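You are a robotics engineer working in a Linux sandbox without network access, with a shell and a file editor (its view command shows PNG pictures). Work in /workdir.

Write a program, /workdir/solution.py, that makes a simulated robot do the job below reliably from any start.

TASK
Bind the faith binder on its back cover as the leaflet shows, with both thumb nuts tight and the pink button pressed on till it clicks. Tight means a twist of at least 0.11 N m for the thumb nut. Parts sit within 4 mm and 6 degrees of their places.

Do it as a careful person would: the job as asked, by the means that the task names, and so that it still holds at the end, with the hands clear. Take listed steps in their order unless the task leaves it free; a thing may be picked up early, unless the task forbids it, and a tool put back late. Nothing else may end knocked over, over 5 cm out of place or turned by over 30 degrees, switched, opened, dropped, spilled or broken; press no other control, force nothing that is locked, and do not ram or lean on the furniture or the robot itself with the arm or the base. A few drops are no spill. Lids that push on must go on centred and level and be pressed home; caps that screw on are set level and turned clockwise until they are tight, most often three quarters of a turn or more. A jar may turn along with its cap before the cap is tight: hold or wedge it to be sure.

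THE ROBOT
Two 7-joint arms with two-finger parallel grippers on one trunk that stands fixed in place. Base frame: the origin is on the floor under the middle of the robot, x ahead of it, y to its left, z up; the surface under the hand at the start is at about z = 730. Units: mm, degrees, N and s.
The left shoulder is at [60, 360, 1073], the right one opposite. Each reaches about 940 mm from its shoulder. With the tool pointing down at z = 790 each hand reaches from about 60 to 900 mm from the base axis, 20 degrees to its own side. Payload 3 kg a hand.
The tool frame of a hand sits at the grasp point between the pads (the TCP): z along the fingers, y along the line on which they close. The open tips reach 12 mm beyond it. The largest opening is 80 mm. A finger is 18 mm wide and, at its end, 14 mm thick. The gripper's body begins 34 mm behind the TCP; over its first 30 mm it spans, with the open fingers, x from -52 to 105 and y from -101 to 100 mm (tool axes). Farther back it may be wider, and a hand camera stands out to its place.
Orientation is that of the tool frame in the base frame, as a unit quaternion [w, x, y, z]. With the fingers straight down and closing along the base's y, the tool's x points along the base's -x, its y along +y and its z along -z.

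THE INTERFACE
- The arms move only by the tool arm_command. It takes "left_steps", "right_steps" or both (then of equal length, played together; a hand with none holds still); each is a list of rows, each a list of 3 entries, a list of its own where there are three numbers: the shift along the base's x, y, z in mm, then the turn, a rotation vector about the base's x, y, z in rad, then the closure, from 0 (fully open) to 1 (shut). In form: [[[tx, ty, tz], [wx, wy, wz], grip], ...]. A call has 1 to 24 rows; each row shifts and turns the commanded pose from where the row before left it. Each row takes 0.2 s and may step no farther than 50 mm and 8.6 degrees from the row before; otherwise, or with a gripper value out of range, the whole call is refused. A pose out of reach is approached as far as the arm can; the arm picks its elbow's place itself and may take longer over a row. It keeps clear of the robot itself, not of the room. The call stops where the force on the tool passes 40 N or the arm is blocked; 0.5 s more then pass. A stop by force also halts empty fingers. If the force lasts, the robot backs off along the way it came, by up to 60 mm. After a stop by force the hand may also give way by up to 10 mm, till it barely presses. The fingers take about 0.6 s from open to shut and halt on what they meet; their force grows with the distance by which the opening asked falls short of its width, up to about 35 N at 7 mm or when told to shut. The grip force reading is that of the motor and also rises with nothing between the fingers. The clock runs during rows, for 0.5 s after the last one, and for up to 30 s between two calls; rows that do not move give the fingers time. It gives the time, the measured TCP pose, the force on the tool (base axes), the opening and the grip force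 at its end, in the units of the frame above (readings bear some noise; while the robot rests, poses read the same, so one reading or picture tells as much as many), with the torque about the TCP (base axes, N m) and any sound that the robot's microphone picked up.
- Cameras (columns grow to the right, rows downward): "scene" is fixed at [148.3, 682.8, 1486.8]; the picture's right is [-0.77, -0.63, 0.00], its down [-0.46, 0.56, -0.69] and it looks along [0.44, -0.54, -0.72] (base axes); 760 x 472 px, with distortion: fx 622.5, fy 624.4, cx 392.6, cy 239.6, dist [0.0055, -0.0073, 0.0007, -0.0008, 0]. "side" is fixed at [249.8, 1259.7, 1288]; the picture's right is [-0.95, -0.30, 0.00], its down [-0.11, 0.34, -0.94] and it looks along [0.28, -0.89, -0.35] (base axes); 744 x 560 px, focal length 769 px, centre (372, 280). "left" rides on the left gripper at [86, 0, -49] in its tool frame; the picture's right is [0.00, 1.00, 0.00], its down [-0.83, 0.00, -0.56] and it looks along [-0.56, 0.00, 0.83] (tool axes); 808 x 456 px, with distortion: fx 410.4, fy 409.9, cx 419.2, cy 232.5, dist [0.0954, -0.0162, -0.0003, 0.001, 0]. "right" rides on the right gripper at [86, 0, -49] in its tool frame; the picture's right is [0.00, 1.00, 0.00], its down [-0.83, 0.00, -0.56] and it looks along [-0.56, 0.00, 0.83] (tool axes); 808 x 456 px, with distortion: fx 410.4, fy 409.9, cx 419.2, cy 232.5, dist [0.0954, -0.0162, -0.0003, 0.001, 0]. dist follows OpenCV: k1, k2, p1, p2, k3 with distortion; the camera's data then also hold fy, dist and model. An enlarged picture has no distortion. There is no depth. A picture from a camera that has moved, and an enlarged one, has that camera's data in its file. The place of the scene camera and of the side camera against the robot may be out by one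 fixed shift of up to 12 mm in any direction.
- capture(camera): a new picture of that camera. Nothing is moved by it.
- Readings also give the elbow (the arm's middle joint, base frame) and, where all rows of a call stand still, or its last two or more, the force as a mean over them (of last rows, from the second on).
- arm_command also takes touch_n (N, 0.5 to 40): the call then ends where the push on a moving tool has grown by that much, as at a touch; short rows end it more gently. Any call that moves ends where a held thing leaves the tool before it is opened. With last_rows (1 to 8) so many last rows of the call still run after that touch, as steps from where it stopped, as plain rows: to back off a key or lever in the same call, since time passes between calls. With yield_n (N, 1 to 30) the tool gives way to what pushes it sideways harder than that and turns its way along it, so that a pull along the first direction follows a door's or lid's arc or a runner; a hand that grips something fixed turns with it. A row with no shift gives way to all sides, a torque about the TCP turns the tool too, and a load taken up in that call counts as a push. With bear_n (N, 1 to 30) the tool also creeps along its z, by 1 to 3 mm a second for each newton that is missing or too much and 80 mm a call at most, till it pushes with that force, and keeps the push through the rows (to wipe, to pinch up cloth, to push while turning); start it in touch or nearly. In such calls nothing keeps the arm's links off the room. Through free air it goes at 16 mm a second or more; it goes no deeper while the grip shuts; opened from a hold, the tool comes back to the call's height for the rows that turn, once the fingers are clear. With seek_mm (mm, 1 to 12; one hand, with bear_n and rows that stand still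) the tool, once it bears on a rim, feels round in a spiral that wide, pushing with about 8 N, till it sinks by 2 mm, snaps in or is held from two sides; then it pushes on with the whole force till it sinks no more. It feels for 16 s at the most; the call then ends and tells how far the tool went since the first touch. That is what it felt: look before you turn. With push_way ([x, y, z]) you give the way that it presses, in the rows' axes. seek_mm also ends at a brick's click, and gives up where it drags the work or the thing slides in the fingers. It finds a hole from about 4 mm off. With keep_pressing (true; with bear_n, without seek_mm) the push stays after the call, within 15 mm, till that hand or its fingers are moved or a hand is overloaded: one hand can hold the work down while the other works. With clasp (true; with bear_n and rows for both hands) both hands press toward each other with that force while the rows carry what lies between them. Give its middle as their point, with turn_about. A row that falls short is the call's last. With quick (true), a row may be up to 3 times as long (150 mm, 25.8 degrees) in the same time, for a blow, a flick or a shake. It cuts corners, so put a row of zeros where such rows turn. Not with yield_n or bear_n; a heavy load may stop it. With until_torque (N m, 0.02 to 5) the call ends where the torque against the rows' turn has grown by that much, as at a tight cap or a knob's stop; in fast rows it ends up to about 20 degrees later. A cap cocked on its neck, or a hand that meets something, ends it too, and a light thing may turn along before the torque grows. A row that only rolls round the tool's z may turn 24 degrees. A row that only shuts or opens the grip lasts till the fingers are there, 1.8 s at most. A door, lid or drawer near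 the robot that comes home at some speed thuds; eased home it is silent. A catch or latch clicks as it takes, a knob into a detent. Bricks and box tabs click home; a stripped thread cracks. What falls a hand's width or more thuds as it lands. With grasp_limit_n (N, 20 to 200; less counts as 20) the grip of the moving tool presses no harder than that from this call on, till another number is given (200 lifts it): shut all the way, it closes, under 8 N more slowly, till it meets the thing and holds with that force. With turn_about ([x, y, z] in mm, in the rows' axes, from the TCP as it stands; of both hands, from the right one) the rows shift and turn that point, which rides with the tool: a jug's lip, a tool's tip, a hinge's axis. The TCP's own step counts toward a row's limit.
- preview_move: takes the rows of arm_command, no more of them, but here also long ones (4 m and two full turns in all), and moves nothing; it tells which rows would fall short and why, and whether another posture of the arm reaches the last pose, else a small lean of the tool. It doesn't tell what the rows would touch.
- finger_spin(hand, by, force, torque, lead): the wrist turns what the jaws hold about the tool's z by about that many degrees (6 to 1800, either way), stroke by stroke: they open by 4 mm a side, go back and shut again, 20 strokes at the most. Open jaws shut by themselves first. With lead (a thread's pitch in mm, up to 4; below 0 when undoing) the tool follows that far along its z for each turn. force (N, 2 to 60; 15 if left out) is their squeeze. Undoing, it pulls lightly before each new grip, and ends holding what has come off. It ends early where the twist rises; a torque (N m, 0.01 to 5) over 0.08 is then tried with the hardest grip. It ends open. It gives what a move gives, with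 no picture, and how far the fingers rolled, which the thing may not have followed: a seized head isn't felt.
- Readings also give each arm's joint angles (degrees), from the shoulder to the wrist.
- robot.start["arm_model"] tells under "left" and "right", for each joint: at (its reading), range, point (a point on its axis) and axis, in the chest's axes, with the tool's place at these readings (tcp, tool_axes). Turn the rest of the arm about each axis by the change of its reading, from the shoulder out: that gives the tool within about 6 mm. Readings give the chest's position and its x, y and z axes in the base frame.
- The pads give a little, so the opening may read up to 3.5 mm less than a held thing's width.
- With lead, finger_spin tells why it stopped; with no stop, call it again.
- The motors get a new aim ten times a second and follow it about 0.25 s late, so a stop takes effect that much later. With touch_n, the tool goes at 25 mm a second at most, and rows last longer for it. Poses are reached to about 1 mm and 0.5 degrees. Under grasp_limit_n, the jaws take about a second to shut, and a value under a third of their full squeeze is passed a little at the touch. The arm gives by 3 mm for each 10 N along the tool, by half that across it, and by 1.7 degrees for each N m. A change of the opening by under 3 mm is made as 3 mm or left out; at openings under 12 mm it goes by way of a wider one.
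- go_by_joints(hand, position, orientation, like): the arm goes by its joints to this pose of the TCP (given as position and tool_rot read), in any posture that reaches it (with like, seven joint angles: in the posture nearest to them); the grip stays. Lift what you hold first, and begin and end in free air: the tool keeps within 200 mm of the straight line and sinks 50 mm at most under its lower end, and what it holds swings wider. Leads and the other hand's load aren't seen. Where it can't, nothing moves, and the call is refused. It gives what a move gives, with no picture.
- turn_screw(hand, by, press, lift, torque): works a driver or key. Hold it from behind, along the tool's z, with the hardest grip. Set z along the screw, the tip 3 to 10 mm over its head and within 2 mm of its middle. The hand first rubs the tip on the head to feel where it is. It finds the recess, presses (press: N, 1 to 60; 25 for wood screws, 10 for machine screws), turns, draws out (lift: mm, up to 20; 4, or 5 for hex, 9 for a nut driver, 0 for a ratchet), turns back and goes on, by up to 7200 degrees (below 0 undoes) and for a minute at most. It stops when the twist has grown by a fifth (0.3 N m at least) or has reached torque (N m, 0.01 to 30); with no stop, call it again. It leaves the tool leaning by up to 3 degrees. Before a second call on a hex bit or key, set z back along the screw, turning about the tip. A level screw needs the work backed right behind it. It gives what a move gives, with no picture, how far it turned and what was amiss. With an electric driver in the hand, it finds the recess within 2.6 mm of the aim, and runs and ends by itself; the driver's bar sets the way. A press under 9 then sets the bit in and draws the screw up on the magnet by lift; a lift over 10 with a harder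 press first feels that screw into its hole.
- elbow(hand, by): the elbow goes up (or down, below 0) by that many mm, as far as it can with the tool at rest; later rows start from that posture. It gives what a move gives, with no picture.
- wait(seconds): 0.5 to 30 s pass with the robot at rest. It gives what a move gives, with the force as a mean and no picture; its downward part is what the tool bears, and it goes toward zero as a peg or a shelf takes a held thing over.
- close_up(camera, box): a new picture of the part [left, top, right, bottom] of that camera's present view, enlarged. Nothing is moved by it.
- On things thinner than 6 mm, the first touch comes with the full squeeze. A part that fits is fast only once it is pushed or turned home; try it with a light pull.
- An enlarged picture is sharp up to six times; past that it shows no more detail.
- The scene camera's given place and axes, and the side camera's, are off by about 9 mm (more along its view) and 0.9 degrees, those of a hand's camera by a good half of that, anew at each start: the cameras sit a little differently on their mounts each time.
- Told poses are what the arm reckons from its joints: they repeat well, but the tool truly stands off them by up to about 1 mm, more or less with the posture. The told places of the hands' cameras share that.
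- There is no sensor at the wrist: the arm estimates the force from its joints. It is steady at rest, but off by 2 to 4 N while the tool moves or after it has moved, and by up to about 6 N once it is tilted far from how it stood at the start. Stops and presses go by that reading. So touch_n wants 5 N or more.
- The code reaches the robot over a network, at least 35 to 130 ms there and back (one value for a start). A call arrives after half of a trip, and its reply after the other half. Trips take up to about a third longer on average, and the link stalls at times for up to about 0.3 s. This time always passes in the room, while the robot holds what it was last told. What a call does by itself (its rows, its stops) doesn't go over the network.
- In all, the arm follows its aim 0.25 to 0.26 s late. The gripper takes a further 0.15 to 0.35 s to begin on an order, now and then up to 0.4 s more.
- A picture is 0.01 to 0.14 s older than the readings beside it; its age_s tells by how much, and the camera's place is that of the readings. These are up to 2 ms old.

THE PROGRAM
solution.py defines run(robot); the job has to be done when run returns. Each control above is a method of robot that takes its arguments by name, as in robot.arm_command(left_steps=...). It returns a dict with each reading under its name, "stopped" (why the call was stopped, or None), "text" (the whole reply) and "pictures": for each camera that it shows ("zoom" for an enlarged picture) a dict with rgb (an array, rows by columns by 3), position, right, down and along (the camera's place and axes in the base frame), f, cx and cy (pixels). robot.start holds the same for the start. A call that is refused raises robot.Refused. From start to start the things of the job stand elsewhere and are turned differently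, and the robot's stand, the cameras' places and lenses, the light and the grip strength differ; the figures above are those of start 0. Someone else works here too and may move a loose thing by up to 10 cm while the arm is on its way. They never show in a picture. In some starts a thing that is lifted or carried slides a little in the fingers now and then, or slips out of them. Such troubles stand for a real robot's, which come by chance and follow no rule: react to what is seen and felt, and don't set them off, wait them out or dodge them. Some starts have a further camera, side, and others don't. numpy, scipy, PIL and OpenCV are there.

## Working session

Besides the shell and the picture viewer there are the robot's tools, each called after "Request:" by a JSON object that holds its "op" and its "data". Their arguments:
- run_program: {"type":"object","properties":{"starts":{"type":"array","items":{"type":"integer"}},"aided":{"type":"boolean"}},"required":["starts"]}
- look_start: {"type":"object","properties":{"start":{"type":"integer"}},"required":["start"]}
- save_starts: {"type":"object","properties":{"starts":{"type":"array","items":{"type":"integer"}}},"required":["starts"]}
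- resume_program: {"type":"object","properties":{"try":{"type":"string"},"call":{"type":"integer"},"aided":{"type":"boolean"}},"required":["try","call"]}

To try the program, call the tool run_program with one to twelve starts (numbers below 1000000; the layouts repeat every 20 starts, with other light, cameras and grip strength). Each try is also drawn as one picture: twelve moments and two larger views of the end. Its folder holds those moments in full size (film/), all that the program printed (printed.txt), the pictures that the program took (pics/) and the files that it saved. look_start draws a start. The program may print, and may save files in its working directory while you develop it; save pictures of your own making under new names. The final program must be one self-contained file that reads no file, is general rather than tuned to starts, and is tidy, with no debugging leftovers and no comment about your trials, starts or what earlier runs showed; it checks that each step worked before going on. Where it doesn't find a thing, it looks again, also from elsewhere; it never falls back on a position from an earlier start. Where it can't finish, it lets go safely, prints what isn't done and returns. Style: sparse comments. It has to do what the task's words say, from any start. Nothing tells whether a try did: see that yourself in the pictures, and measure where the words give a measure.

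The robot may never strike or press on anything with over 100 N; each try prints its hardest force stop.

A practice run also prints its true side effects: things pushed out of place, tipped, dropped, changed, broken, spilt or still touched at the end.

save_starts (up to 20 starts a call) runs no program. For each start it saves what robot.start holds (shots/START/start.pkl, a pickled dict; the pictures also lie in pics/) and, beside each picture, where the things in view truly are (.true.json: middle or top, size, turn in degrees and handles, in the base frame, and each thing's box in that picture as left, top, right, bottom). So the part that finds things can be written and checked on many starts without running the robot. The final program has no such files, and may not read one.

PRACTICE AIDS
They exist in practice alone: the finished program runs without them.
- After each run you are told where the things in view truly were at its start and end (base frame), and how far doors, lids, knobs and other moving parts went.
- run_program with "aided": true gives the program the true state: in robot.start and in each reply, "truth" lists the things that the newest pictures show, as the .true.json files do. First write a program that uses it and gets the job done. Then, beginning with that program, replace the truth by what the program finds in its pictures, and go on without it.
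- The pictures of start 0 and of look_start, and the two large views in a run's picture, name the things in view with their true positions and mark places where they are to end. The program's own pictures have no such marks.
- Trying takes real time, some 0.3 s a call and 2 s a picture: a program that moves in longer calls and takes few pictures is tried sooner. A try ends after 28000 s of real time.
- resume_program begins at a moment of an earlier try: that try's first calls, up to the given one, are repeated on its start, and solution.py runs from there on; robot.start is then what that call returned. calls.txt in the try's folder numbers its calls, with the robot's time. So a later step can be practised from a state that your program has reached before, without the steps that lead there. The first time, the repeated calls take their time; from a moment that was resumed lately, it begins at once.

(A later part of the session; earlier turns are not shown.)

View /workdir/runs/002_start0/film.png

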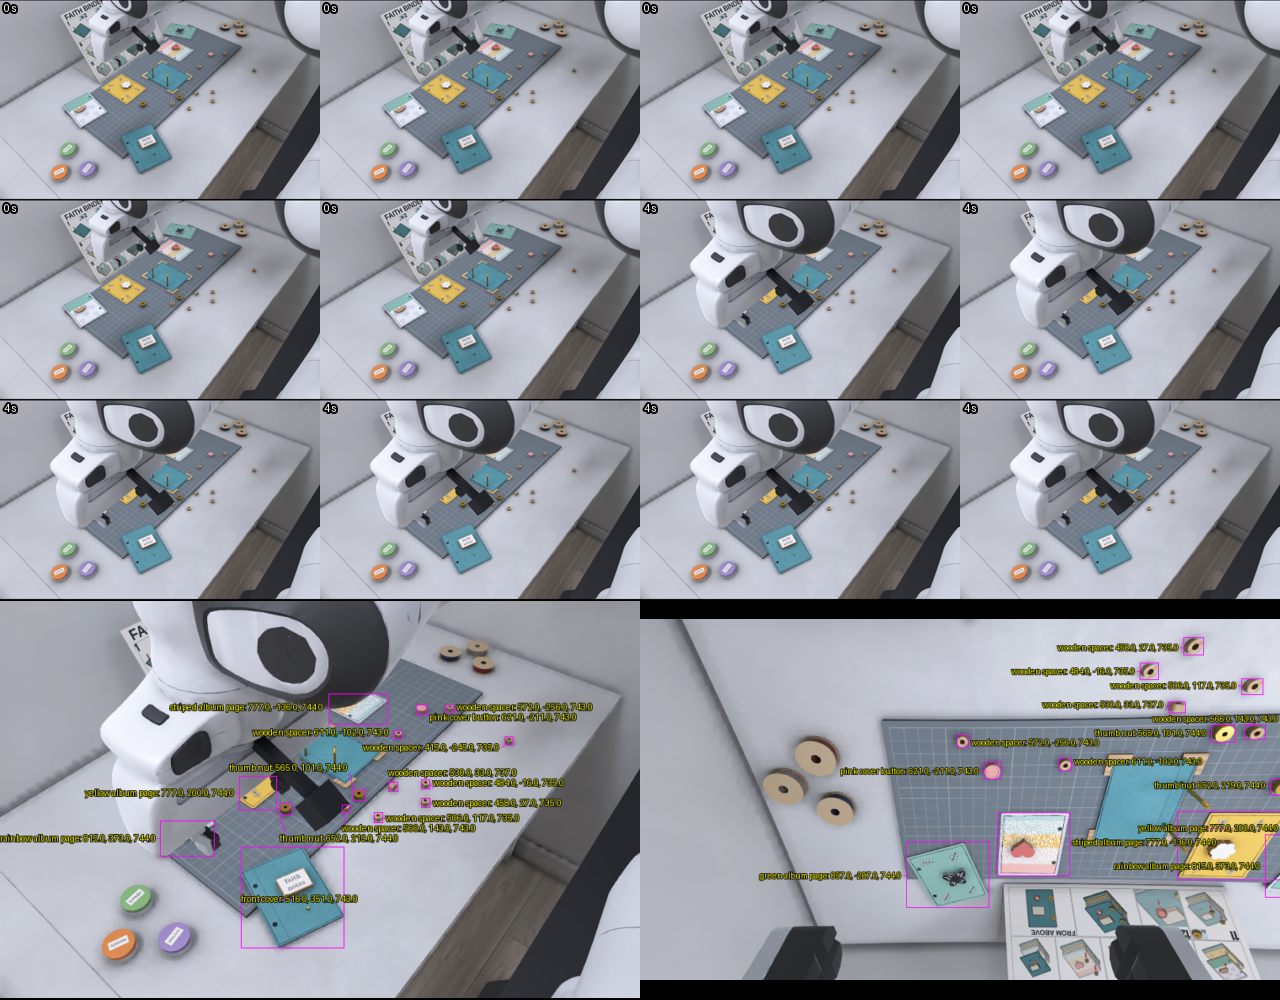

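View /tmp/m0.png

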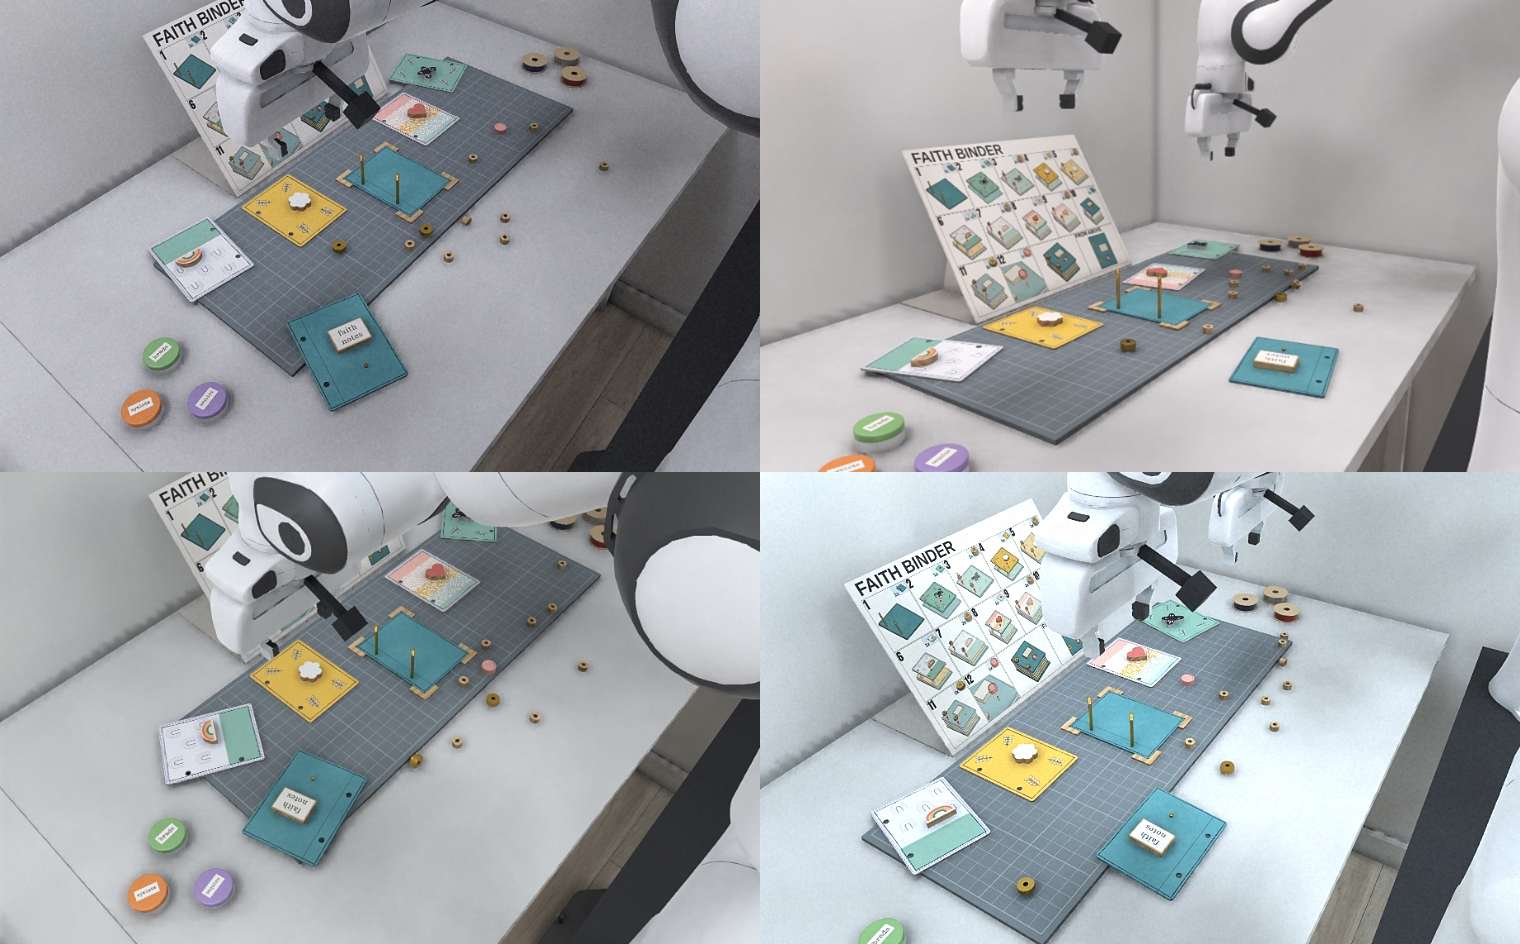

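```bash
cd /workdir; cat > /tmp/tr.py <<'EOF'
import json,glob,pickle
import numpy as np
for i in range(20):
    th={}
    for f in glob.glob(f'shots/{i}/pics/*.true.json'):
        for t in json.load(open(f))['things']:
            th[(t['name'],tuple(t['centre']))]=t
    s=pickle.load(open(f'shots/{i}/start.pkl','rb'))
    print(i, 'L',s['left_position'],'R',s['right_position'], 'chest', s['chest position'], list(s['pictures']))
    o=''
    for k in sorted(th):
        t=th[k]
        n=t['name'].split()
        n=n[1] if n[0] in('wooden','thumb') else n[0]
        o+=f"{n}{[int(v) for v in t['centre']]}".replace(' ','')+(f"y{t['yaw']:.0f}" if n not in('spacer','nut','pink') or t['tilt'] else '')+(f"T{t['tilt']}" if t['tilt'] else '')+' '
    print('   ',o)
EOF
python3 /tmp/tr.py
cat > /workdir/solution.py <<'EOF'
import numpy as np, pickle
from scipy.spatial.transform import Rotation as Rot
def run(robot):
    # look at the leaflet with the left camera
    R=Rot.from_rotvec([0,-np.radians(15),0])*Rot.from_quat([0,1,0,0])
    q=R.as_quat(); 
    r=robot.go_by_joints(hand='left',position=[780,60,1020],orientation=[q[3],q[0],q[1],q[2]])
    print(r['text'])
    r=robot.capture(camera='left')
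    print(r['text'])
    W,H=808,456
    for y in range(0,456,114):
        for x in range(150,650,170):
            robot.close_up(camera='left',box=[x,y,x+202,y+114])
EOF
```

```text
0 L [613.2, 287.1, 1040.6] R [571.0, -241.5, 1039.8] chest [0.3, -0.0, 1073.2] ['scene', 'right', 'left', 'side']
    front[516,351,743]y-112T4 green[857,-287,744]y109 pink[621,-211,743] rainbow[815,373,744]y81 striped[777,-136,744]y-90 nut[565,101,744] nut[652,219,744] spacer[415,-245,735] spacer[458,27,735] spacer[484,-16,735] spacer[506,117,735] spacer[530,33,737]y-94T90 spacer[566,143,743] spacer[572,-256,743] spacer[611,-102,743] yellow[777,200,744]y-90 
1 L [611.3, 307.4, 1080.8] R [646.7, -206.5, 973.9] chest [-0.1, 0.1, 1073.1] ['scene', 'right', 'left', 'side']
    front[371,108,737]y12 green[753,-352,744]y6 pink[603,-204,743] rainbow[768,367,744]y108 striped[714,-126,744]y10 nut[483,-139,736] nut[569,198,744] spacer[355,-164,735] spacer[486,-220,738]y-61T32 spacer[507,80,743] spacer[515,-326,743] spacer[520,-268,743] spacer[549,-85,743] spacer[568,-268,743] spacer[577,-145,743] yellow[727,200,744]y-90 
2 L [615.3, 329.6, 993.4] R [663.1, -107.9, 1023.2] chest [-0.0, -0.3, 1073.1] ['scene', 'right', 'left', 'side']
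    front[552,412,745]y16 green[791,-288,744]y35 pink[512,25,743] rainbow[741,435,744]y-30 striped[727,-86,744]y-90 nut[467,74,736] nut[484,249,740]y89T90 spacer[396,-91,735] spacer[396,56,735] spacer[459,178,735] spacer[511,-169,743] spacer[519,-113,743] spacer[524,79,743] spacer[547,-14,743] spacer[564,-285,743] yellow[727,250,744]y-90 
3 L [508.6, 280.0, 1065.4] R [554.4, -157.3, 985.6] chest [0.1, -0.0, 1073.0] ['scene', 'right', 'left', 'side']
    front[455,266,742]y-1T5 green[737,-267,744]y76 pink[607,-80,743] rainbow[752,413,744]y-108 striped[727,-86,744]y-90 nut[443,89,736] nut[561,430,744] spacer[421,-47,735] spacer[448,-171,735] spacer[463,-108,735] spacer[483,-238,737]y84T90 spacer[507,-291,743] spacer[518,75,743] spacer[519,-334,735] spacer[529,-72,743] yellow[727,250,744]y-90 
4 L [514.6, 314.5, 1033.9] R [538.2, -181.9, 1077.3] chest [-0.1, -0.0, 1073.0] ['scene', 'right', 'left', 'side']
    front[560,365,745]y-49 green[834,-259,744]y150 pink[496,-172,735] rainbow[841,465,744]y-26 striped[777,-86,744]y-90 nut[578,139,744] nut[589,-56,744] spacer[393,-181,735] spacer[435,72,735] spacer[451,-28,735] spacer[531,25,737]y-79T90 spacer[562,97,743] spacer[579,-206,743] spacer[640,-181,743] spacer[648,-111,743] yellow[777,250,744]y-90 
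5 L [575.0, 323.3, 1009.2] R [577.3, -174.3, 985.8] chest [0.0, 0.0, 1072.9] ['scene', 'right', 'left', 'side']
    front[504,410,745]y-154 green[820,-264,744]y-149T5 pink[446,-9,735] rainbow[756,415,744]y158 striped[712,-67,744]y86 nut[433,144,736] nut[605,174,744] spacer[368,-43,735] spacer[412,-75,735] spacer[418,-193,735] spacer[425,92,735] spacer[477,116,735] spacer[526,-38,743] spacer[554,-178,743] spacer[609,-318,743] yellow[727,250,744]y-90 
6 L [432.4, 301.7, 1041.0] R [620.1, -184.1, 988.9] chest [0.1, -0.1, 1073.0] ['scene', 'right', 'left', 'side']
    front[662,408,745]y-6 green[827,-236,744]y-90 pink[610,-92,743] rainbow[916,418,744]y-114 striped[794,-83,744]y0 nut[619,228,744] nut[683,256,744] spacer[440,-75,735] spacer[468,-179,735] spacer[514,22,735] spacer[537,80,735] spacer[576,-33,737]y41T90 spacer[584,-324,735] spacer[628,-22,743] spacer[690,-5,743] yellow[827,250,744]y-90 
7 L [540.3, 323.2, 992.1] R [535.6, -162.6, 1079.6] chest [0.2, -0.0, 1073.0] ['scene', 'right', 'left', 'side']
    front[552,363,745]y104 green[778,-352,744]y96 pink[403,-138,735] rainbow[823,370,744]y-105T5 striped[727,-136,744]y-90 nut[510,214,744] nut[573,194,744] spacer[449,-116,735] spacer[452,98,735] spacer[482,-288,735] spacer[498,-190,743] spacer[498,-147,743] spacer[506,-41,743] spacer[522,49,743] spacer[529,-291,743] yellow[727,200,744]y-90 
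8 L [522.6, 207.7, 979.5] R [563.9, -338.9, 1058.0] chest [-0.1, 0.0, 1073.1] ['scene', 'right', 'left', 'side']
    front[558,309,745]y-83 green[790,-395,744]y-14 pink[540,-438,743] rainbow[749,267,744]y151 striped[727,-236,744]y-90 nut[484,-129,736] nut[600,-167,744] spacer[437,25,735] spacer[455,-408,735] spacer[480,-331,735] spacer[483,-60,737]y-89T90 spacer[523,-142,743] spacer[545,-252,743] spacer[562,-186,743] spacer[596,-401,743] yellow[727,100,744]y-90 
9 L [534.7, 197.9, 1072.3] R [511.5, -162.6, 995.5] chest [0.1, 0.1, 1073.0] ['scene', 'right', 'left', 'side']
    front[519,299,745]y2 green[777,-311,744]y-170 pink[597,-354,743] rainbow[693,368,744]y-59 striped[727,-136,744]y-90 nut[426,13,736] nut[524,39,744] spacer[414,-48,735] spacer[481,-361,735] spacer[482,10,735] spacer[483,-216,735] spacer[506,-25,743] spacer[534,-280,743] spacer[536,-380,735] spacer[576,-77,743] yellow[727,200,744]y-90 
10 L [575.7, 361.2, 1058.6] R [480.4, -70.9, 976.0] chest [-0.1, -0.1, 1072.9] ['scene', 'right', 'left', 'side']
    front[463,389,743]y-67T4 green[720,-296,744]y75 pink[465,76,735] rainbow[739,442,744]y51 striped[727,-86,744]y-90 nut[510,91,744] nut[531,39,744] spacer[410,-80,735] spacer[422,-194,735] spacer[445,-100,735] spacer[511,-222,743] spacer[541,-116,743] spacer[554,-209,743] spacer[561,224,743] spacer[601,-224,743] yellow[727,250,744]y-90 
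11 L [500.9, 204.4, 1017.4] R [575.8, -286.3, 1031.6] chest [-0.0, 0.1, 1072.9] ['scene', 'right', 'left', 'side']
    front[559,244,745]y-168 green[769,-404,744]y92 pink[441,-313,735] rainbow[851,321,744]y155 striped[777,-186,744]y-90 nut[485,-4,736] nut[557,-65,744] spacer[407,-155,735] spacer[510,-344,735] spacer[511,-130,735] spacer[531,-14,735] spacer[547,-137,743] spacer[564,-181,743] spacer[575,-434,735] spacer[621,-249,743] yellow[777,150,744]y-90 
12 L [576.7, 199.1, 1001.5] R [532.5, -206.9, 993.7] chest [0.1, 0.1, 1073.0] ['scene', 'right', 'left', 'side']
    front[473,267,743]y105T4 green[804,-356,744]y-152 pink[551,-239,743] rainbow[820,328,744]y-104T5 striped[727,-186,744]y-90 nut[516,5,744] nut[609,391,740]y-2T90 spacer[380,-305,735] spacer[381,-102,735] spacer[468,7,735] spacer[489,-384,739]y-62T44 spacer[502,68,743] spacer[505,-346,743] spacer[526,-161,743] spacer[581,-429,735] yellow[727,150,744]y-90 
13 L [491.4, 193.2, 1061.3] R [525.0, -157.3, 1063.4] chest [0.0, -0.1, 1073.0] ['scene', 'right', 'left', 'side']
    front[503,292,745]y53 green[728,-360,744]y-139 pink[409,-88,735] rainbow[727,300,744]y-90 striped[727,-186,744]y-90 nut[486,-62,738]y81T22 nut[555,-150,744] spacer[394,-271,735] spacer[459,20,735] spacer[487,-422,738]y101T26 spacer[507,-275,743] spacer[519,-18,743] spacer[523,-394,743] spacer[530,-313,743] spacer[542,-194,743] yellow[710,152,744]y-180 
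14 L [642.7, 213.1, 1050.0] R [485.8, -215.7, 1048.6] chest [0.0, -0.2, 1073.1] ['scene', 'right', 'left', 'side']
    front[517,265,743]y48T4 green[857,-343,744]y-98 pink[477,-193,735] rainbow[750,336,744]y-169 striped[777,-186,744]y-90 nut[464,-81,736] nut[503,-35,736] spacer[505,-90,735] spacer[530,97,735] spacer[557,-169,743] spacer[560,-316,743] spacer[581,-11,743] spacer[595,-215,743] spacer[615,-120,743] spacer[647,-201,743] yellow[777,150,744]y-90 
15 L [616.8, 301.4, 1018.8] R [522.6, -91.9, 1055.6] chest [-0.1, 0.1, 1073.0] ['scene', 'right', 'left', 'side']
    front[561,375,745]y0 green[818,-265,744]y-19T6 pink[382,-127,735] rainbow[714,437,744]y83 striped[727,-86,744]y-90 nut[451,267,736] nut[517,156,744] spacer[417,-78,735] spacer[438,-8,735] spacer[453,-149,735] spacer[486,-97,735] spacer[501,-58,743] spacer[535,-257,743] spacer[542,-12,743] spacer[609,-172,743] yellow[727,250,744]y-90 
16 L [494.8, 277.3, 1034.5] R [497.1, -197.4, 1030.9] chest [-0.1, 0.0, 1073.1] ['scene', 'right', 'left', 'side']
    front[472,349,743]y-83T4 green[754,-320,744]y155 pink[444,-293,735] rainbow[688,371,744]y35 striped[727,-136,744]y-90 nut[523,29,744] nut[577,124,744] spacer[402,68,735] spacer[415,17,735] spacer[502,-160,743] spacer[516,-354,743] spacer[528,-83,743] spacer[556,-323,743] spacer[591,-117,743] spacer[602,-381,735] yellow[727,200,744]y-90 
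17 L [518.4, 290.8, 1004.7] R [659.1, -219.9, 1047.7] chest [0.1, 0.1, 1073.0] ['scene', 'right', 'left', 'side']
    front[500,431,745]y166 green[798,-294,744]y147 pink[481,-317,735] rainbow[816,419,744]y-124 striped[727,-86,744]y-90 nut[482,283,736] nut[505,140,744] spacer[362,46,735] spacer[432,73,735] spacer[481,39,735] spacer[481,191,735] spacer[487,-121,738]y58T45 spacer[489,-60,737]y-89T90 spacer[521,34,743] spacer[540,-31,743] yellow[727,250,744]y-90 
18 L [487.1, 228.2, 1037.1] R [613.0, -245.2, 1038.2] chest [0.1, -0.3, 1072.9] ['scene', 'right', 'left', 'side']
    front[455,214,737]y-19 green[835,-401,744]y-22 pink[615,-144,743] rainbow[720,311,744]y-160 striped[765,-204,744]y-163 nut[537,-114,739]y112T42 nut[643,70,744] spacer[477,-24,735] spacer[498,-135,735] spacer[511,-308,735] spacer[532,-364,737]y-103T90 spacer[534,-48,735] spacer[627,-329,743] spacer[649,-250,743] spacer[655,-429,738]y30T32 yellow[777,150,744]y-90 
19 L [477.4, 238.0, 1048.0] R [580.6, -181.8, 1020.6] chest [-0.2, 0.2, 1073.0] ['scene', 'right', 'left', 'side']
    front[473,307,741]y-13T3 green[820,-377,744]y2 pink[538,-94,740]y32T29 rainbow[750,355,744]y-78 striped[777,-186,744]y-90 nut[555,143,744] nut[559,89,744] spacer[408,-205,735] spacer[494,-66,735] spacer[508,65,735] spacer[530,-145,737]y-92T90 spacer[594,-163,743] spacer[606,-414,743] spacer[632,-239,743] spacer[644,-157,743] yellow[777,150,744]y-90 
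```

Request:
{"op": "run_program", "data": {"starts": [0]}}

```text
start 0: the program ran to its end; ended at 5 s after 14 calls; force stops 0; side effects: none; picture: runs/003_start0/film.png
truly, at the start (base frame, mm): green album page middle [857.0, -287.0, 744.0], turned 109.0 degrees; wooden spacer middle [611.0, -102.0, 743.0], turned 16.0 degrees; wooden spacer middle [566.0, 143.0, 743.0], turned 40.0 degrees; yellow album page middle [777.0, 200.0, 744.0], turned -90.0 degrees; wooden spacer middle [506.0, 117.0, 735.0], turned 165.0 degrees; wooden spacer middle [458.0, 27.0, 735.0], turned -7.0 degrees; rainbow album page middle [815.0, 373.0, 744.0], turned 81.0 degrees; wooden spacer middle [530.0, 33.0, 737.0], turned -94.0 degrees; wooden spacer middle [415.0, -245.0, 735.0], turned -88.0 degrees; striped album page middle [777.0, -136.0, 744.0], turned -90.0 degrees; wooden spacer middle [484.0, -16.0, 735.0], turned 179.0 degrees; wooden spacer middle [572.0, -256.0, 743.0], turned 89.0 degrees; front cover middle [516.0, 351.0, 743.0], turned -112.0 degrees; thumb nut middle [652.0, 219.0, 744.0], turned 113.0 degrees; thumb nut middle [565.0, 101.0, 744.0], turned 94.0 degrees; pink cover button middle [621.0, -211.0, 743.0], turned 75.0 degrees
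truly, at the end (base frame, mm): green album page middle [857.0, -287.0, 744.0], turned 109.0 degrees; wooden spacer middle [611.0, -102.0, 743.0], turned 16.0 degrees; wooden spacer middle [566.0, 143.0, 743.0], turned 40.0 degrees; yellow album page middle [777.0, 200.0, 744.0], turned -90.0 degrees; wooden spacer middle [506.0, 117.0, 735.0], turned 165.0 degrees; wooden spacer middle [458.0, 27.0, 735.0], turned -7.0 degrees; rainbow album page middle [815.0, 373.0, 744.0], turned 81.0 degrees; wooden spacer middle [530.0, 33.0, 737.0], turned -94.0 degrees; wooden spacer middle [415.0, -245.0, 735.0], turned -88.0 degrees; striped album page middle [777.0, -136.0, 744.0], turned -90.0 degrees; wooden spacer middle [484.0, -16.0, 735.0], turned 179.0 degrees; wooden spacer middle [572.0, -256.0, 743.0], turned 89.0 degrees; front cover middle [516.0, 351.0, 743.0], turned -112.0 degrees; thumb nut middle [652.0, 219.0, 744.0], turned 113.0 degrees; thumb nut middle [565.0, 101.0, 744.0], turned 94.0 degrees; pink cover button middle [621.0, -211.0, 743.0], turned 75.0 degrees
clock: 2.8
left_position: [780.2, 61.4, 1020.9]
left_tool_rot: [0.13, 0.002, 0.991, -0.001]
left_wrist_force: [-0.3, 0.6, 0.0]
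left_wrist_torque: [-0.06, 0.01, -0.08]
left_width: 80.1
left_gripper_force: 0.0
left_joint angles: [28.8, 37.9, -7.3, 75.0, -1.7, 53.4, 24.2]
left_elbow: [292.2, 244.0, 1271.9]
right_position: [570.8, -241.8, 1039.9]
right_tool_rot: [0.0, 0.0, 1.0, 0.0]
right_wrist_force: [0.3, 1.1, 3.1]
right_wrist_torque: [-0.11, -0.01, 0.02]
right_width: 80.1
right_gripper_force: 0.1
right_joint angles: [8.4, -2.0, 4.6, 125.8, 0.2, 56.3, 12.9]
right_elbow: [129.0, -343.0, 1392.0]
chest position: [0.2, 0.1, 1073.2]
chest axes: [[1.0, -0.0001, 0.0001], [0.0001, 1.0, -0.0001], [-0.0001, 0.0001, 1.0]]
taken
```

```bash
cd /workdir; ls runs/003_start0/pics; python3 -c "
import cv2,glob
for f in sorted(glob.glob('runs/003_start0/pics/*.png')): print(f,cv2.imread(f).shape)
im=cv2.imread(sorted(glob.glob('runs/003_start0/pics/*left.png'))[-1])
cv2.imwrite('/tmp/a.png',cv2.resize(im[::-1,::-1],None,fx=2,fy=2,interpolation=cv2.INTER_CUBIC))
"
```

```text
000_left.json
000_left.png
000_right.json
000_right.png
000_scene.json
000_scene.png
000_side.json
000_side.png
002_left.json
002_left.png
003_zoom.json
003_zoom.png
004_zoom.json
004_zoom.png
005_zoom.json
005_zoom.png
006_zoom.json
006_zoom.png
007_zoom.json
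007_zoom.png
008_zoom.json
008_zoom.png
009_zoom.json
009_zoom.png
010_zoom.json
010_zoom.png
011_zoom.json
011_zoom.png
012_zoom.json
012_zoom.png
013_zoom.json
013_zoom.png
014_zoom.json
014_zoom.png
runs/003_start0/pics/000_left.png (456, 808, 3)
runs/003_start0/pics/000_right.png (456, 808, 3)
runs/003_start0/pics/000_scene.png (472, 760, 3)
runs/003_start0/pics/000_side.png (560, 744, 3)
runs/003_start0/pics/002_left.png (456, 808, 3)
runs/003_start0/pics/003_zoom.png (455, 808, 3)
runs/003_start0/pics/004_zoom.png (455, 808, 3)
runs/003_start0/pics/005_zoom.png (455, 808, 3)
runs/003_start0/pics/006_zoom.png (455, 808, 3)
runs/003_start0/pics/007_zoom.png (455, 808, 3)
runs/003_start0/pics/008_zoom.png (455, 808, 3)
runs/003_start0/pics/009_zoom.png (455, 808, 3)
runs/003_start0/pics/010_zoom.png (455, 808, 3)
runs/003_start0/pics/011_zoom.png (455, 808, 3)
runs/003_start0/pics/012_zoom.png (455, 808, 3)
runs/003_start0/pics/013_zoom.png (455, 808, 3)
runs/003_start0/pics/014_zoom.png (455, 808, 3)
```

View /tmp/a.png

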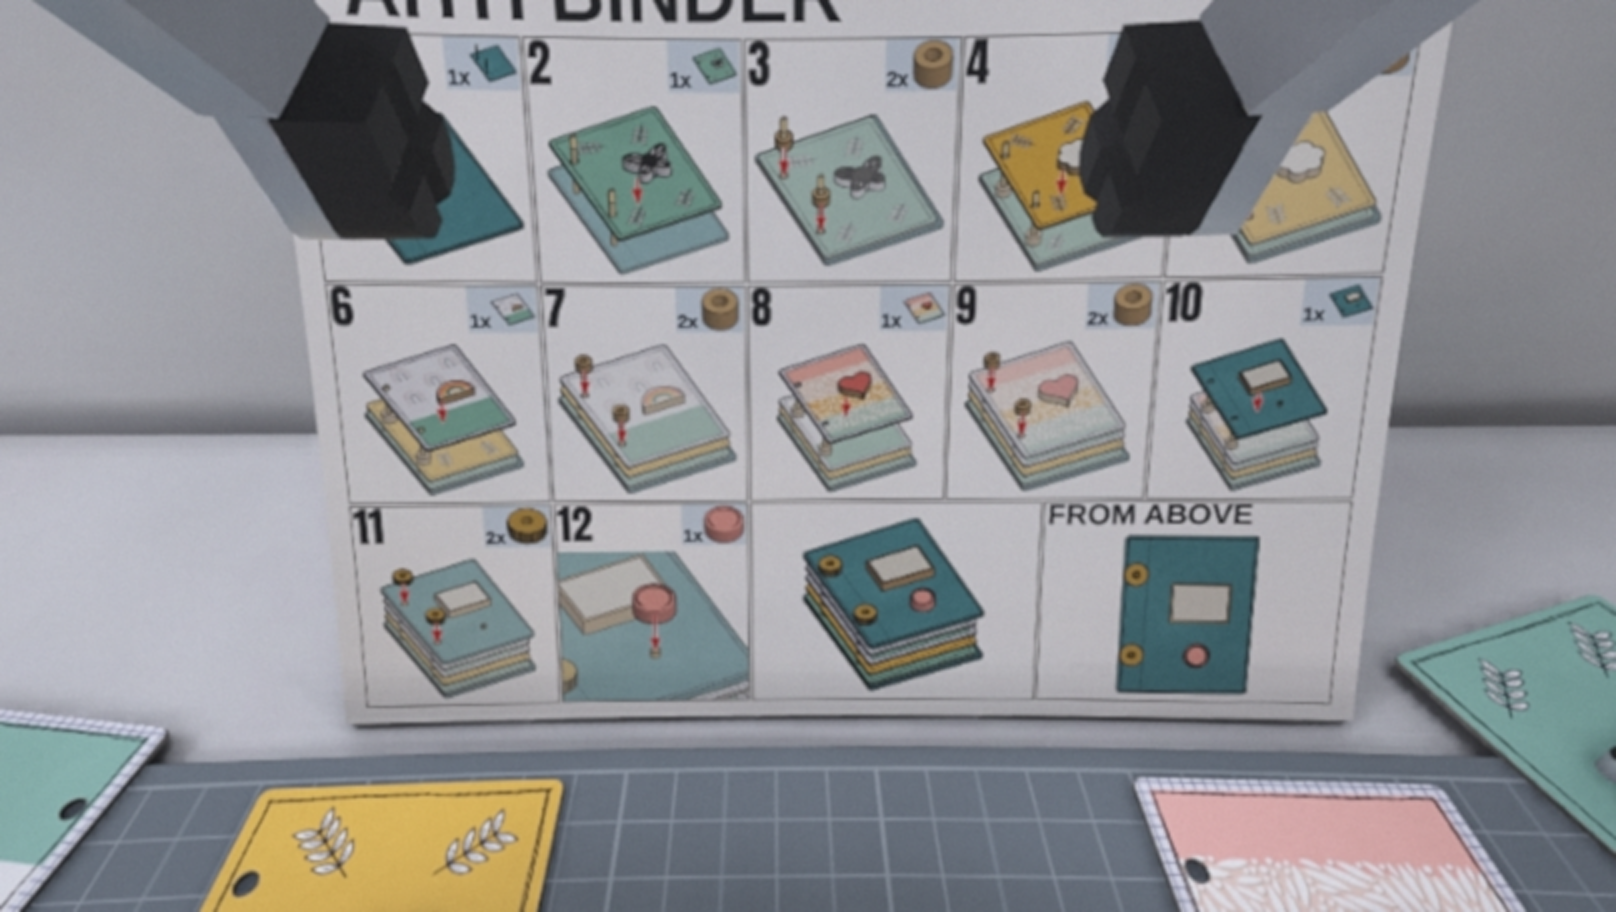

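```bash
cd /workdir; python3 - <<'EOF'
import cv2, numpy as np, json
tiles=[]
for i in range(20):
    best=None
    th=[t for f in ('scene','side','left') for t in json.load(open(f'shots/{i}/pics/000_{f}.true.json'))['things'] if t['name'].startswith(('yellow','striped')) and t['yaw']==-90]
    t=th[0]; cx=t['centre'][0]; cy=t['centre'][1]+(-168 if t['name'].startswith('yellow') else 168)
    row=[]
    for cam in ('side','scene'):
        c=json.load(open(f'shots/{i}/pics/000_{cam}.json')); im=cv2.imread(f'shots/{i}/pics/000_{cam}.png')
        o=np.array([cx+140,cy+170,735.]); u=np.array([0,-1,0.]); v=np.array([np.sin(.52),0,np.cos(.52)])
        U,V=np.meshgrid(np.arange(-20,360)*1.0,np.arange(290,-10,-1)*1.0)
        P=o+U[...,None]*u+V[...,None]*v-np.array(c['position'])
        z=P@np.array(c['along']); x=P@np.array(c['right'])/z*c['f']+c['cx']; y=P@np.array(c['down'])/z*c['f']+c['cy']
        row.append(cv2.remap(im,x.astype('f4'),y.astype('f4'),cv2.INTER_CUBIC))
    tiles.append(row[0] if True else row[1])
cv2.imwrite('/tmp/a.png',np.vstack([np.hstack(tiles[k:k+5]) for k in range(0,20,5)]))
EOF
```

```text
(no output)
```

View /tmp/a.png

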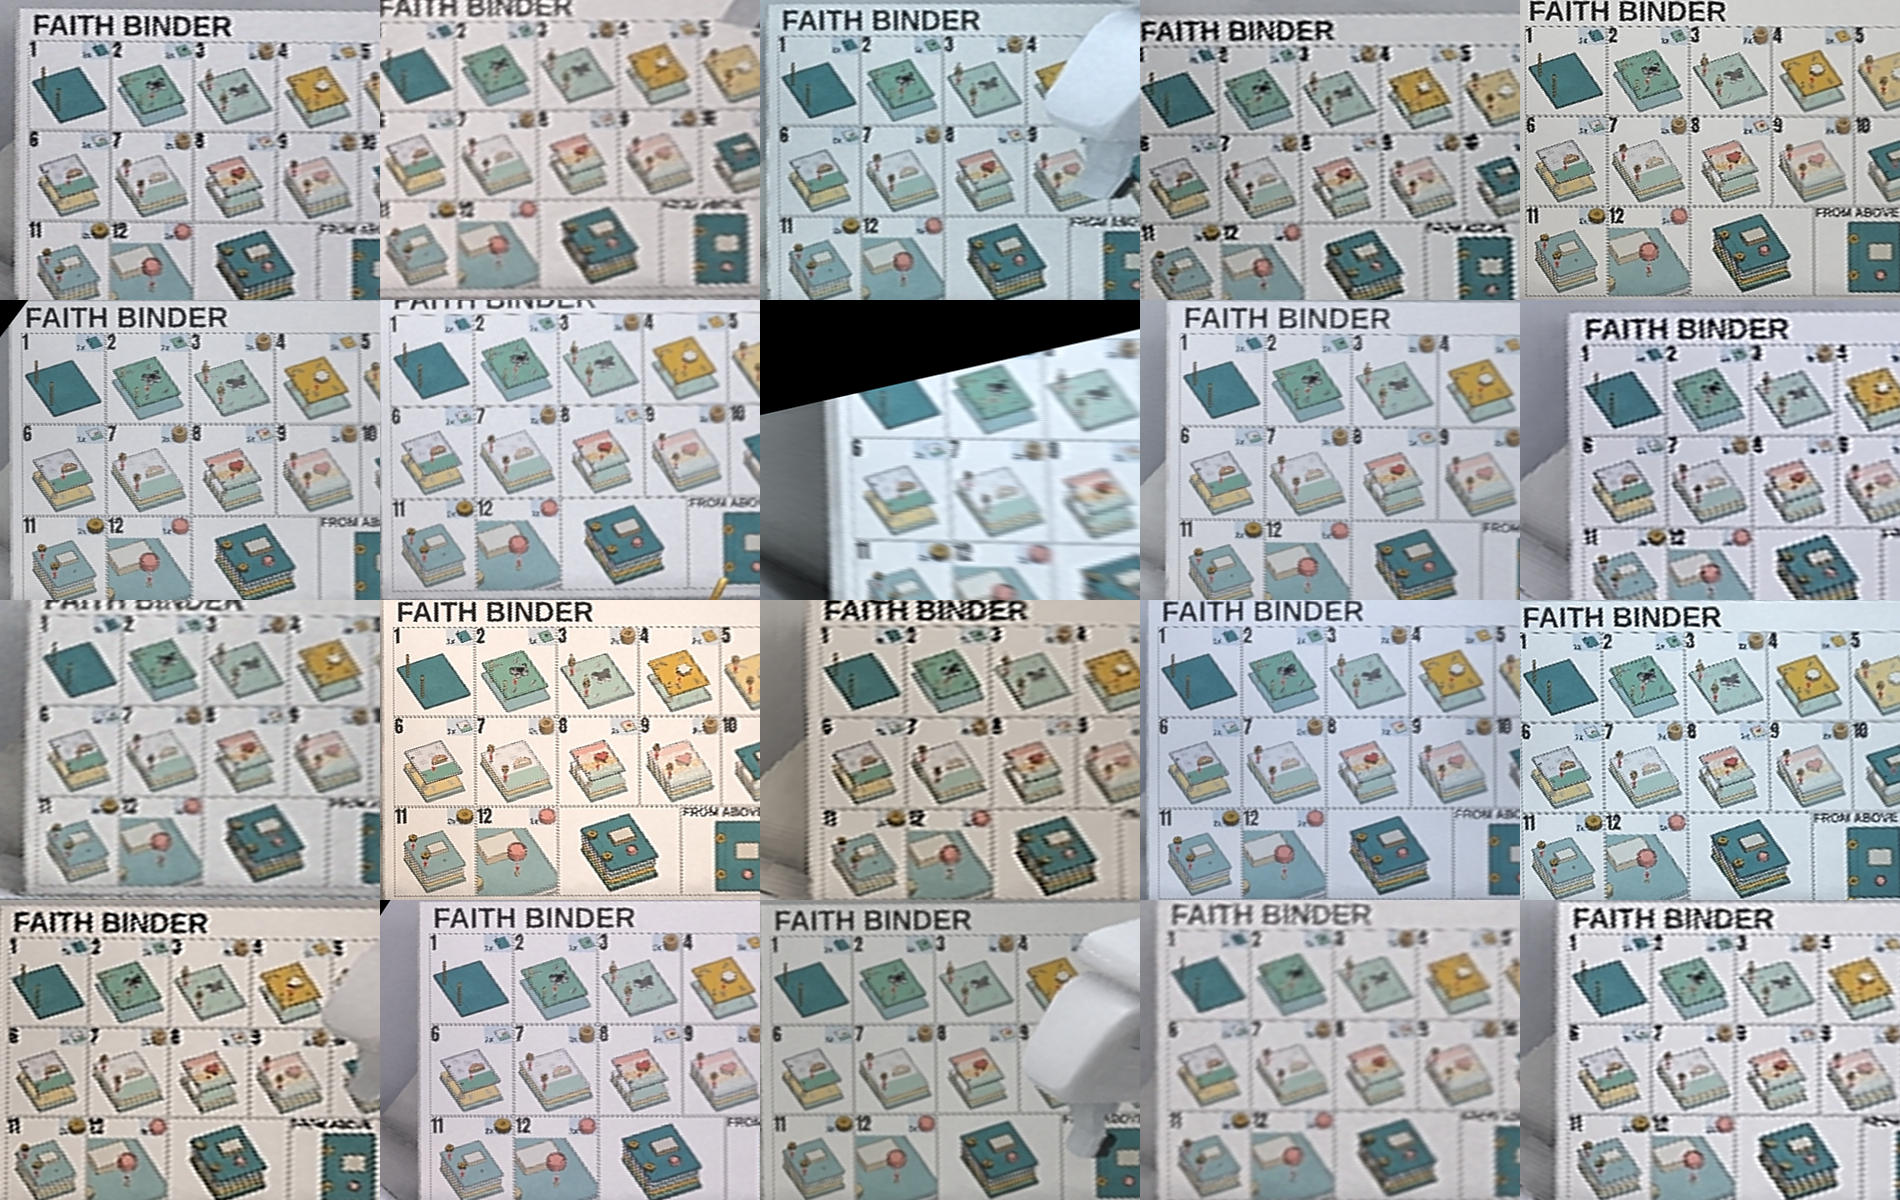

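```bash
mkdir -p /workdir/dev && cd /workdir
cp /tmp/tr.py dev/
cat > dev/base0.py <<'EOF'
import numpy as np, pickle, cv2, os, sys
from scipy.spatial.transform import Rotation as Rot
def qR(q): return Rot.from_quat([q[1],q[2],q[3],q[0]]).as_matrix()
def Rq(R):
    q=Rot.from_matrix(R).as_quat(); return [q[3],q[0],q[1],q[2]]
def down(yaw, pitch=0., roll=0.):
    a=np.radians(yaw)
    R=np.array([[np.cos(a),np.sin(a),0],[np.sin(a),-np.cos(a),0],[0,0,-1.]])
    return R@Rot.from_euler('YX',[pitch,roll],degrees=True).as_matrix()
class Arm:
    def __init__(s,robot,name):
        s.robot=robot; s.n=name; s.r=robot.start; s.g=0.
        s.g=float(np.clip(1-s.r[name+'_width']/80,0,1)) if s.r[name+'_width']>60 else 1.
    @property
    def p(s): return np.array(s.r[s.n+'_position'],float)
    @property
    def R(s): return qR(s.r[s.n+'_tool_rot'])
    def cmd(s,rows,**k):
        s.r=s.robot.arm_command(**{s.n+'_steps':rows},**k)
        if s.r['stopped']: print('STOP',s.r['stopped'])
        return s.r
    def go(s,p=None,R=None,step=40,g=None,hold=0,**k):
        if g is not None: s.g=g
        d=np.zeros(3) if p is None else np.array(p,float)-s.p
        w=np.zeros(3) if R is None else Rot.from_matrix(R@s.R.T).as_rotvec()
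        n=max(1,int(np.ceil(max(np.linalg.norm(d)/step,np.degrees(np.linalg.norm(w))/8))))
        rows=[[list(d/n),list(w/n),s.g]]*n+[[[0,0,0],[0,0,0],s.g]]*hold
        for i in range(0,len(rows),24):
            r=s.cmd(rows[i:i+24],**k)
            if r['stopped']: break
        return r
    def grip(s,g,**k):
        s.g=g; return s.cmd([[[0,0,0],[0,0,0],g]],**k)
    def look(s,target,dist,yaw,pitch):
        R=down(yaw,pitch); al=R@np.array([-.5625,0,.8267])
        s.go(np.array(target)-al*dist-R@np.array([86,0,-49.]),R,hold=2)
    def st(s,tag=''):
        r=s.r;n=s.n
        print(tag,r['clock'],r[n+'_position'],np.round(Rot.from_matrix(s.R@down(180).T).as_rotvec(degrees=True),1),'F',r[n+'_wrist_force'],'T',r[n+'_wrist_torque'],'w',r[n+'_width'],r[n+'_gripper_force'],'q',r[n+'_joint angles'])
LOG=[]
def shot(robot,arm,tag,zoom=None,pt=None):
    if zoom is None:
        r=robot.capture(camera=arm.n); pic=r['pictures'][arm.n]
    else:
        R=arm.R; v=R.T@(np.array(pt)-arm.p)-np.array([86,0,-49.])
        z=v@[-.5625,0,.8267]; u=419+410*v[1]/z; w=232+410*(v@[-.8267,0,-.5625])/z
        W,H=808/zoom,456/zoom
        u=np.clip(u,W/2,808-W/2); w=np.clip(w,H/2,456-H/2)
        r=robot.close_up(camera=arm.n,box=[u-W/2,w-H/2,u+W/2,w+H/2]); pic=r['pictures']['zoom']
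    LOG.append((tag,pic,arm.p,arm.R))
    cv2.imwrite(f'x_{tag}.png',pic['rgb'][...,::-1])
    return pic
def save(): pickle.dump(LOG,open('log.pkl','wb'))
EOF
cat dev/base0.py > solution.py; cat >> solution.py <<'EOF'
def run(robot):
    print(os.getcwd(), os.listdir('.'), os.path.exists('/workdir/dev'))
    L=Arm(robot,'left'); Rr=Arm(robot,'right')
    Rr.go([450,-400,1000])
    L.look([680,32,742],230,180,34); L.st(); shot(robot,L,'back')
    L.look([680,80,790],200,90,0); L.st(); shot(robot,L,'back2'); shot(robot,L,'post_a',5,[640,80,800]); shot(robot,L,'post_b',5,[720,80,800])
    L.go([600,100,950],down(180))
    L.look([680,80,790],200,180,-10); L.st(); shot(robot,L,'back3'); shot(robot,L,'post_c',3,[640,80,790])
    L.go(L.p+[0,0,80])
    for tag,pt in (('yellow',[777,200,741]),('rainbow',[815,373,741]),('front',[516,351,741])):
        L.look(pt,240,180,25); L.st(); shot(robot,L,tag); shot(robot,L,tag+'z',1.3,pt)
    for tag,pt in (('nut',[652,219,744]),('sp',[506,117,735]),('lying',[530,33,737])):
        L.look(pt,180,180,0); L.st(); shot(robot,L,tag,6,pt)
    L.go([450,400,1000],down(180))
    for tag,pt in (('striped',[777,-136,741]),('green',[857,-287,741])):
        Rr.look(pt,240,180,25); Rr.st(); shot(robot,Rr,tag); shot(robot,Rr,tag+'z',1.3,pt)
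    for tag,pt in (('pink',[621,-211,743]),):
        Rr.look(pt,180,180,0); Rr.st(); shot(robot,Rr,tag,6,pt)
    save()
EOF
```

```text
(no output)
```

Request:
{"op": "run_program", "data": {"starts": [0], "aided": true}}

```text
start 0: the program ran to its end; ended at 38 s after 36 calls; force stops 0; side effects: none; picture: runs/004_start0/film.png
truly, at the start (base frame, mm): green album page middle [857.0, -287.0, 744.0], turned 109.0 degrees; wooden spacer middle [611.0, -102.0, 743.0], turned 16.0 degrees; wooden spacer middle [566.0, 143.0, 743.0], turned 40.0 degrees; yellow album page middle [777.0, 200.0, 744.0], turned -90.0 degrees; wooden spacer middle [506.0, 117.0, 735.0], turned 165.0 degrees; wooden spacer middle [458.0, 27.0, 735.0], turned -7.0 degrees; rainbow album page middle [815.0, 373.0, 744.0], turned 81.0 degrees; wooden spacer middle [530.0, 33.0, 737.0], turned -94.0 degrees; wooden spacer middle [415.0, -245.0, 735.0], turned -88.0 degrees; striped album page middle [777.0, -136.0, 744.0], turned -90.0 degrees; wooden spacer middle [484.0, -16.0, 735.0], turned 179.0 degrees; wooden spacer middle [572.0, -256.0, 743.0], turned 89.0 degrees; front cover middle [516.0, 351.0, 743.0], turned -112.0 degrees; thumb nut middle [652.0, 219.0, 744.0], turned 113.0 degrees; thumb nut middle [565.0, 101.0, 744.0], turned 94.0 degrees; pink cover button middle [621.0, -211.0, 743.0], turned 75.0 degrees
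truly, at the end (base frame, mm): green album page middle [857.0, -287.0, 744.0], turned 109.0 degrees; wooden spacer middle [611.0, -102.0, 743.0], turned 16.0 degrees; wooden spacer middle [566.0, 143.0, 743.0], turned 40.0 degrees; yellow album page middle [777.0, 200.0, 744.0], turned -90.0 degrees; wooden spacer middle [506.0, 117.0, 735.0], turned 165.0 degrees; wooden spacer middle [458.0, 27.0, 735.0], turned -7.0 degrees; rainbow album page middle [815.0, 373.0, 744.0], turned 81.0 degrees; wooden spacer middle [530.0, 33.0, 737.0], turned -94.0 degrees; wooden spacer middle [415.0, -245.0, 735.0], turned -88.0 degrees; striped album page middle [777.0, -136.0, 744.0], turned -90.0 degrees; wooden spacer middle [484.0, -16.0, 735.0], turned 179.0 degrees; wooden spacer middle [572.0, -256.0, 743.0], turned 89.0 degrees; front cover middle [516.0, 351.0, 743.0], turned -112.0 degrees; thumb nut middle [652.0, 219.0, 744.0], turned 113.0 degrees; thumb nut middle [565.0, 101.0, 744.0], turned 94.0 degrees; pink cover button middle [621.0, -211.0, 743.0], turned 75.0 degrees
/workdir/runs/004_start0 ['.link', 'solution.py', 'printed.txt', 'pics'] True
 4.4 [704.4, 74.0, 908.4] [-0.1 28.5  0. ] F [0.9, 0.5, 1.4] T [0.12, -0.08, -0.02] w 80.1 0.0 q [18.1, 70.3, 8.8, 28.1, 2.7, 108.1, 23.4]
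 8.0 [680.0, 105.7, 906.6] [ -0.1  -0.4 -90. ] F [-0.5, 2.0, 0.6] T [-0.23, -0.16, -0.16] w 80.1 0.0 q [2.6, 33.7, 22.6, 98.6, -15.7, 50.7, -58.3]
 13.0 [632.6, 79.5, 900.1] [ -0.  -10.1  -0.1] F [0.1, 1.0, 0.4] T [-0.15, 0.03, -0.11] w 80.1 0.0 q [19.5, 24.5, 7.2, 114.7, -13.8, 32.6, 36.8]
 16.5 [769.8, 180.7, 910.5] [ 0.1 19.6 -0.1] F [-0.7, 0.7, 1.6] T [-0.1, -0.14, -0.17] w 80.1 0.2 q [10.7, 68.2, 7.1, 31.1, -2.0, 99.9, 14.3]
 17.6 [771.9, 191.6, 909.9] [ 0.2 19.7  0. ] F [0.0, 1.3, 1.9] T [-0.02, -0.12, -0.01] w 80.1 0.1 q [10.1, 70.2, 6.9, 27.6, -2.2, 101.7, 13.5]
 20.9 [534.8, 350.9, 896.7] [-0.2 25.1  0. ] F [0.6, 0.9, 0.9] T [-0.06, 0.04, 0.03] w 80.1 0.0 q [-3.1, 16.0, 4.1, 122.5, -0.5, 66.6, 1.4]
 23.3 [636.9, 218.9, 843.9] [-0.  -0.1  0. ] F [-0.4, 0.2, 0.0] T [-0.08, -0.05, -0.25] w 80.1 0.0 q [7.6, 27.2, 6.1, 117.8, -4.9, 35.3, 17.0]
 25.5 [490.7, 117.6, 834.9] [-0.  -0.1  0. ] F [-0.5, 0.9, 0.0] T [0.03, -0.17, -0.17] w 80.1 0.0 q [19.2, 16.4, 9.4, 138.5, -6.2, 25.4, 33.8]
 27.3 [515.2, 32.8, 836.5] [-0.1  0.3  0. ] F [-1.0, 1.7, 0.4] T [-0.13, -0.05, -0.13] w 80.1 0.0 q [25.0, 24.2, 10.3, 124.7, -7.3, 31.9, 40.6]
 33.5 [755.8, -166.2, 908.9] [-0.1 22.1 -0.1] F [0.1, 1.2, 2.9] T [-0.07, -0.04, 0.02] w 80.1 0.0 q [12.8, 68.7, 3.9, 30.4, 1.8, 102.6, 15.0]
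 34.6 [756.8, -168.2, 909.5] [-0.2 22.3  0. ] F [0.4, 0.7, 1.9] T [-0.11, 0.14, -0.09] w 80.1 0.1 q [12.6, 70.8, 4.2, 26.5, 1.5, 104.4, 14.9]
 37.5 [605.1, -211.5, 842.8] [ 0.1 -0.  -0.1] F [-0.5, -0.4, 0.7] T [0.05, -0.06, -0.03] w 80.1 0.0 q [12.0, 23.6, 3.1, 124.1, -2.2, 32.4, 16.7]
```

```bash
cd /workdir; cat > dev/mont.py <<'EOF'
import sys,cv2,numpy as np,os
# usage: mont.py cols scale files...
cols=int(sys.argv[1]); sc=float(sys.argv[2]); ims=[]
for f in sys.argv[3:]:
    im=cv2.imread(f)
    if im is None: print('missing',f); continue
    im=cv2.resize(im,None,fx=sc,fy=sc,interpolation=cv2.INTER_AREA)
    cv2.putText(im,os.path.basename(f)[:-4],(4,14),0,.5,(0,0,255),1)
    ims.append(im)
H=max(i.shape[0] for i in ims); W=max(i.shape[1] for i in ims)
ims=[cv2.copyMakeBorder(i,0,H-i.shape[0],0,W-i.shape[1],cv2.BORDER_CONSTANT) for i in ims]
while len(ims)%cols: ims.append(np.zeros_like(ims[0]))
cv2.imwrite('/tmp/a.png',np.vstack([np.hstack(ims[k:k+cols]) for k in range(0,len(ims),cols)]))
EOF
cd runs/004_start0; python3 ../../dev/mont.py 2 1 x_back.png x_back2.png x_post_a.png x_post_c.png x_yellowz.png x_frontz.png; cp /tmp/a.png /tmp/b.png;  python3 ../../dev/mont.py 2 .9 x_nut.png x_sp.png x_lying.png x_pink.png x_stripedz.png x_greenz.png
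```

```text
(no output)
```

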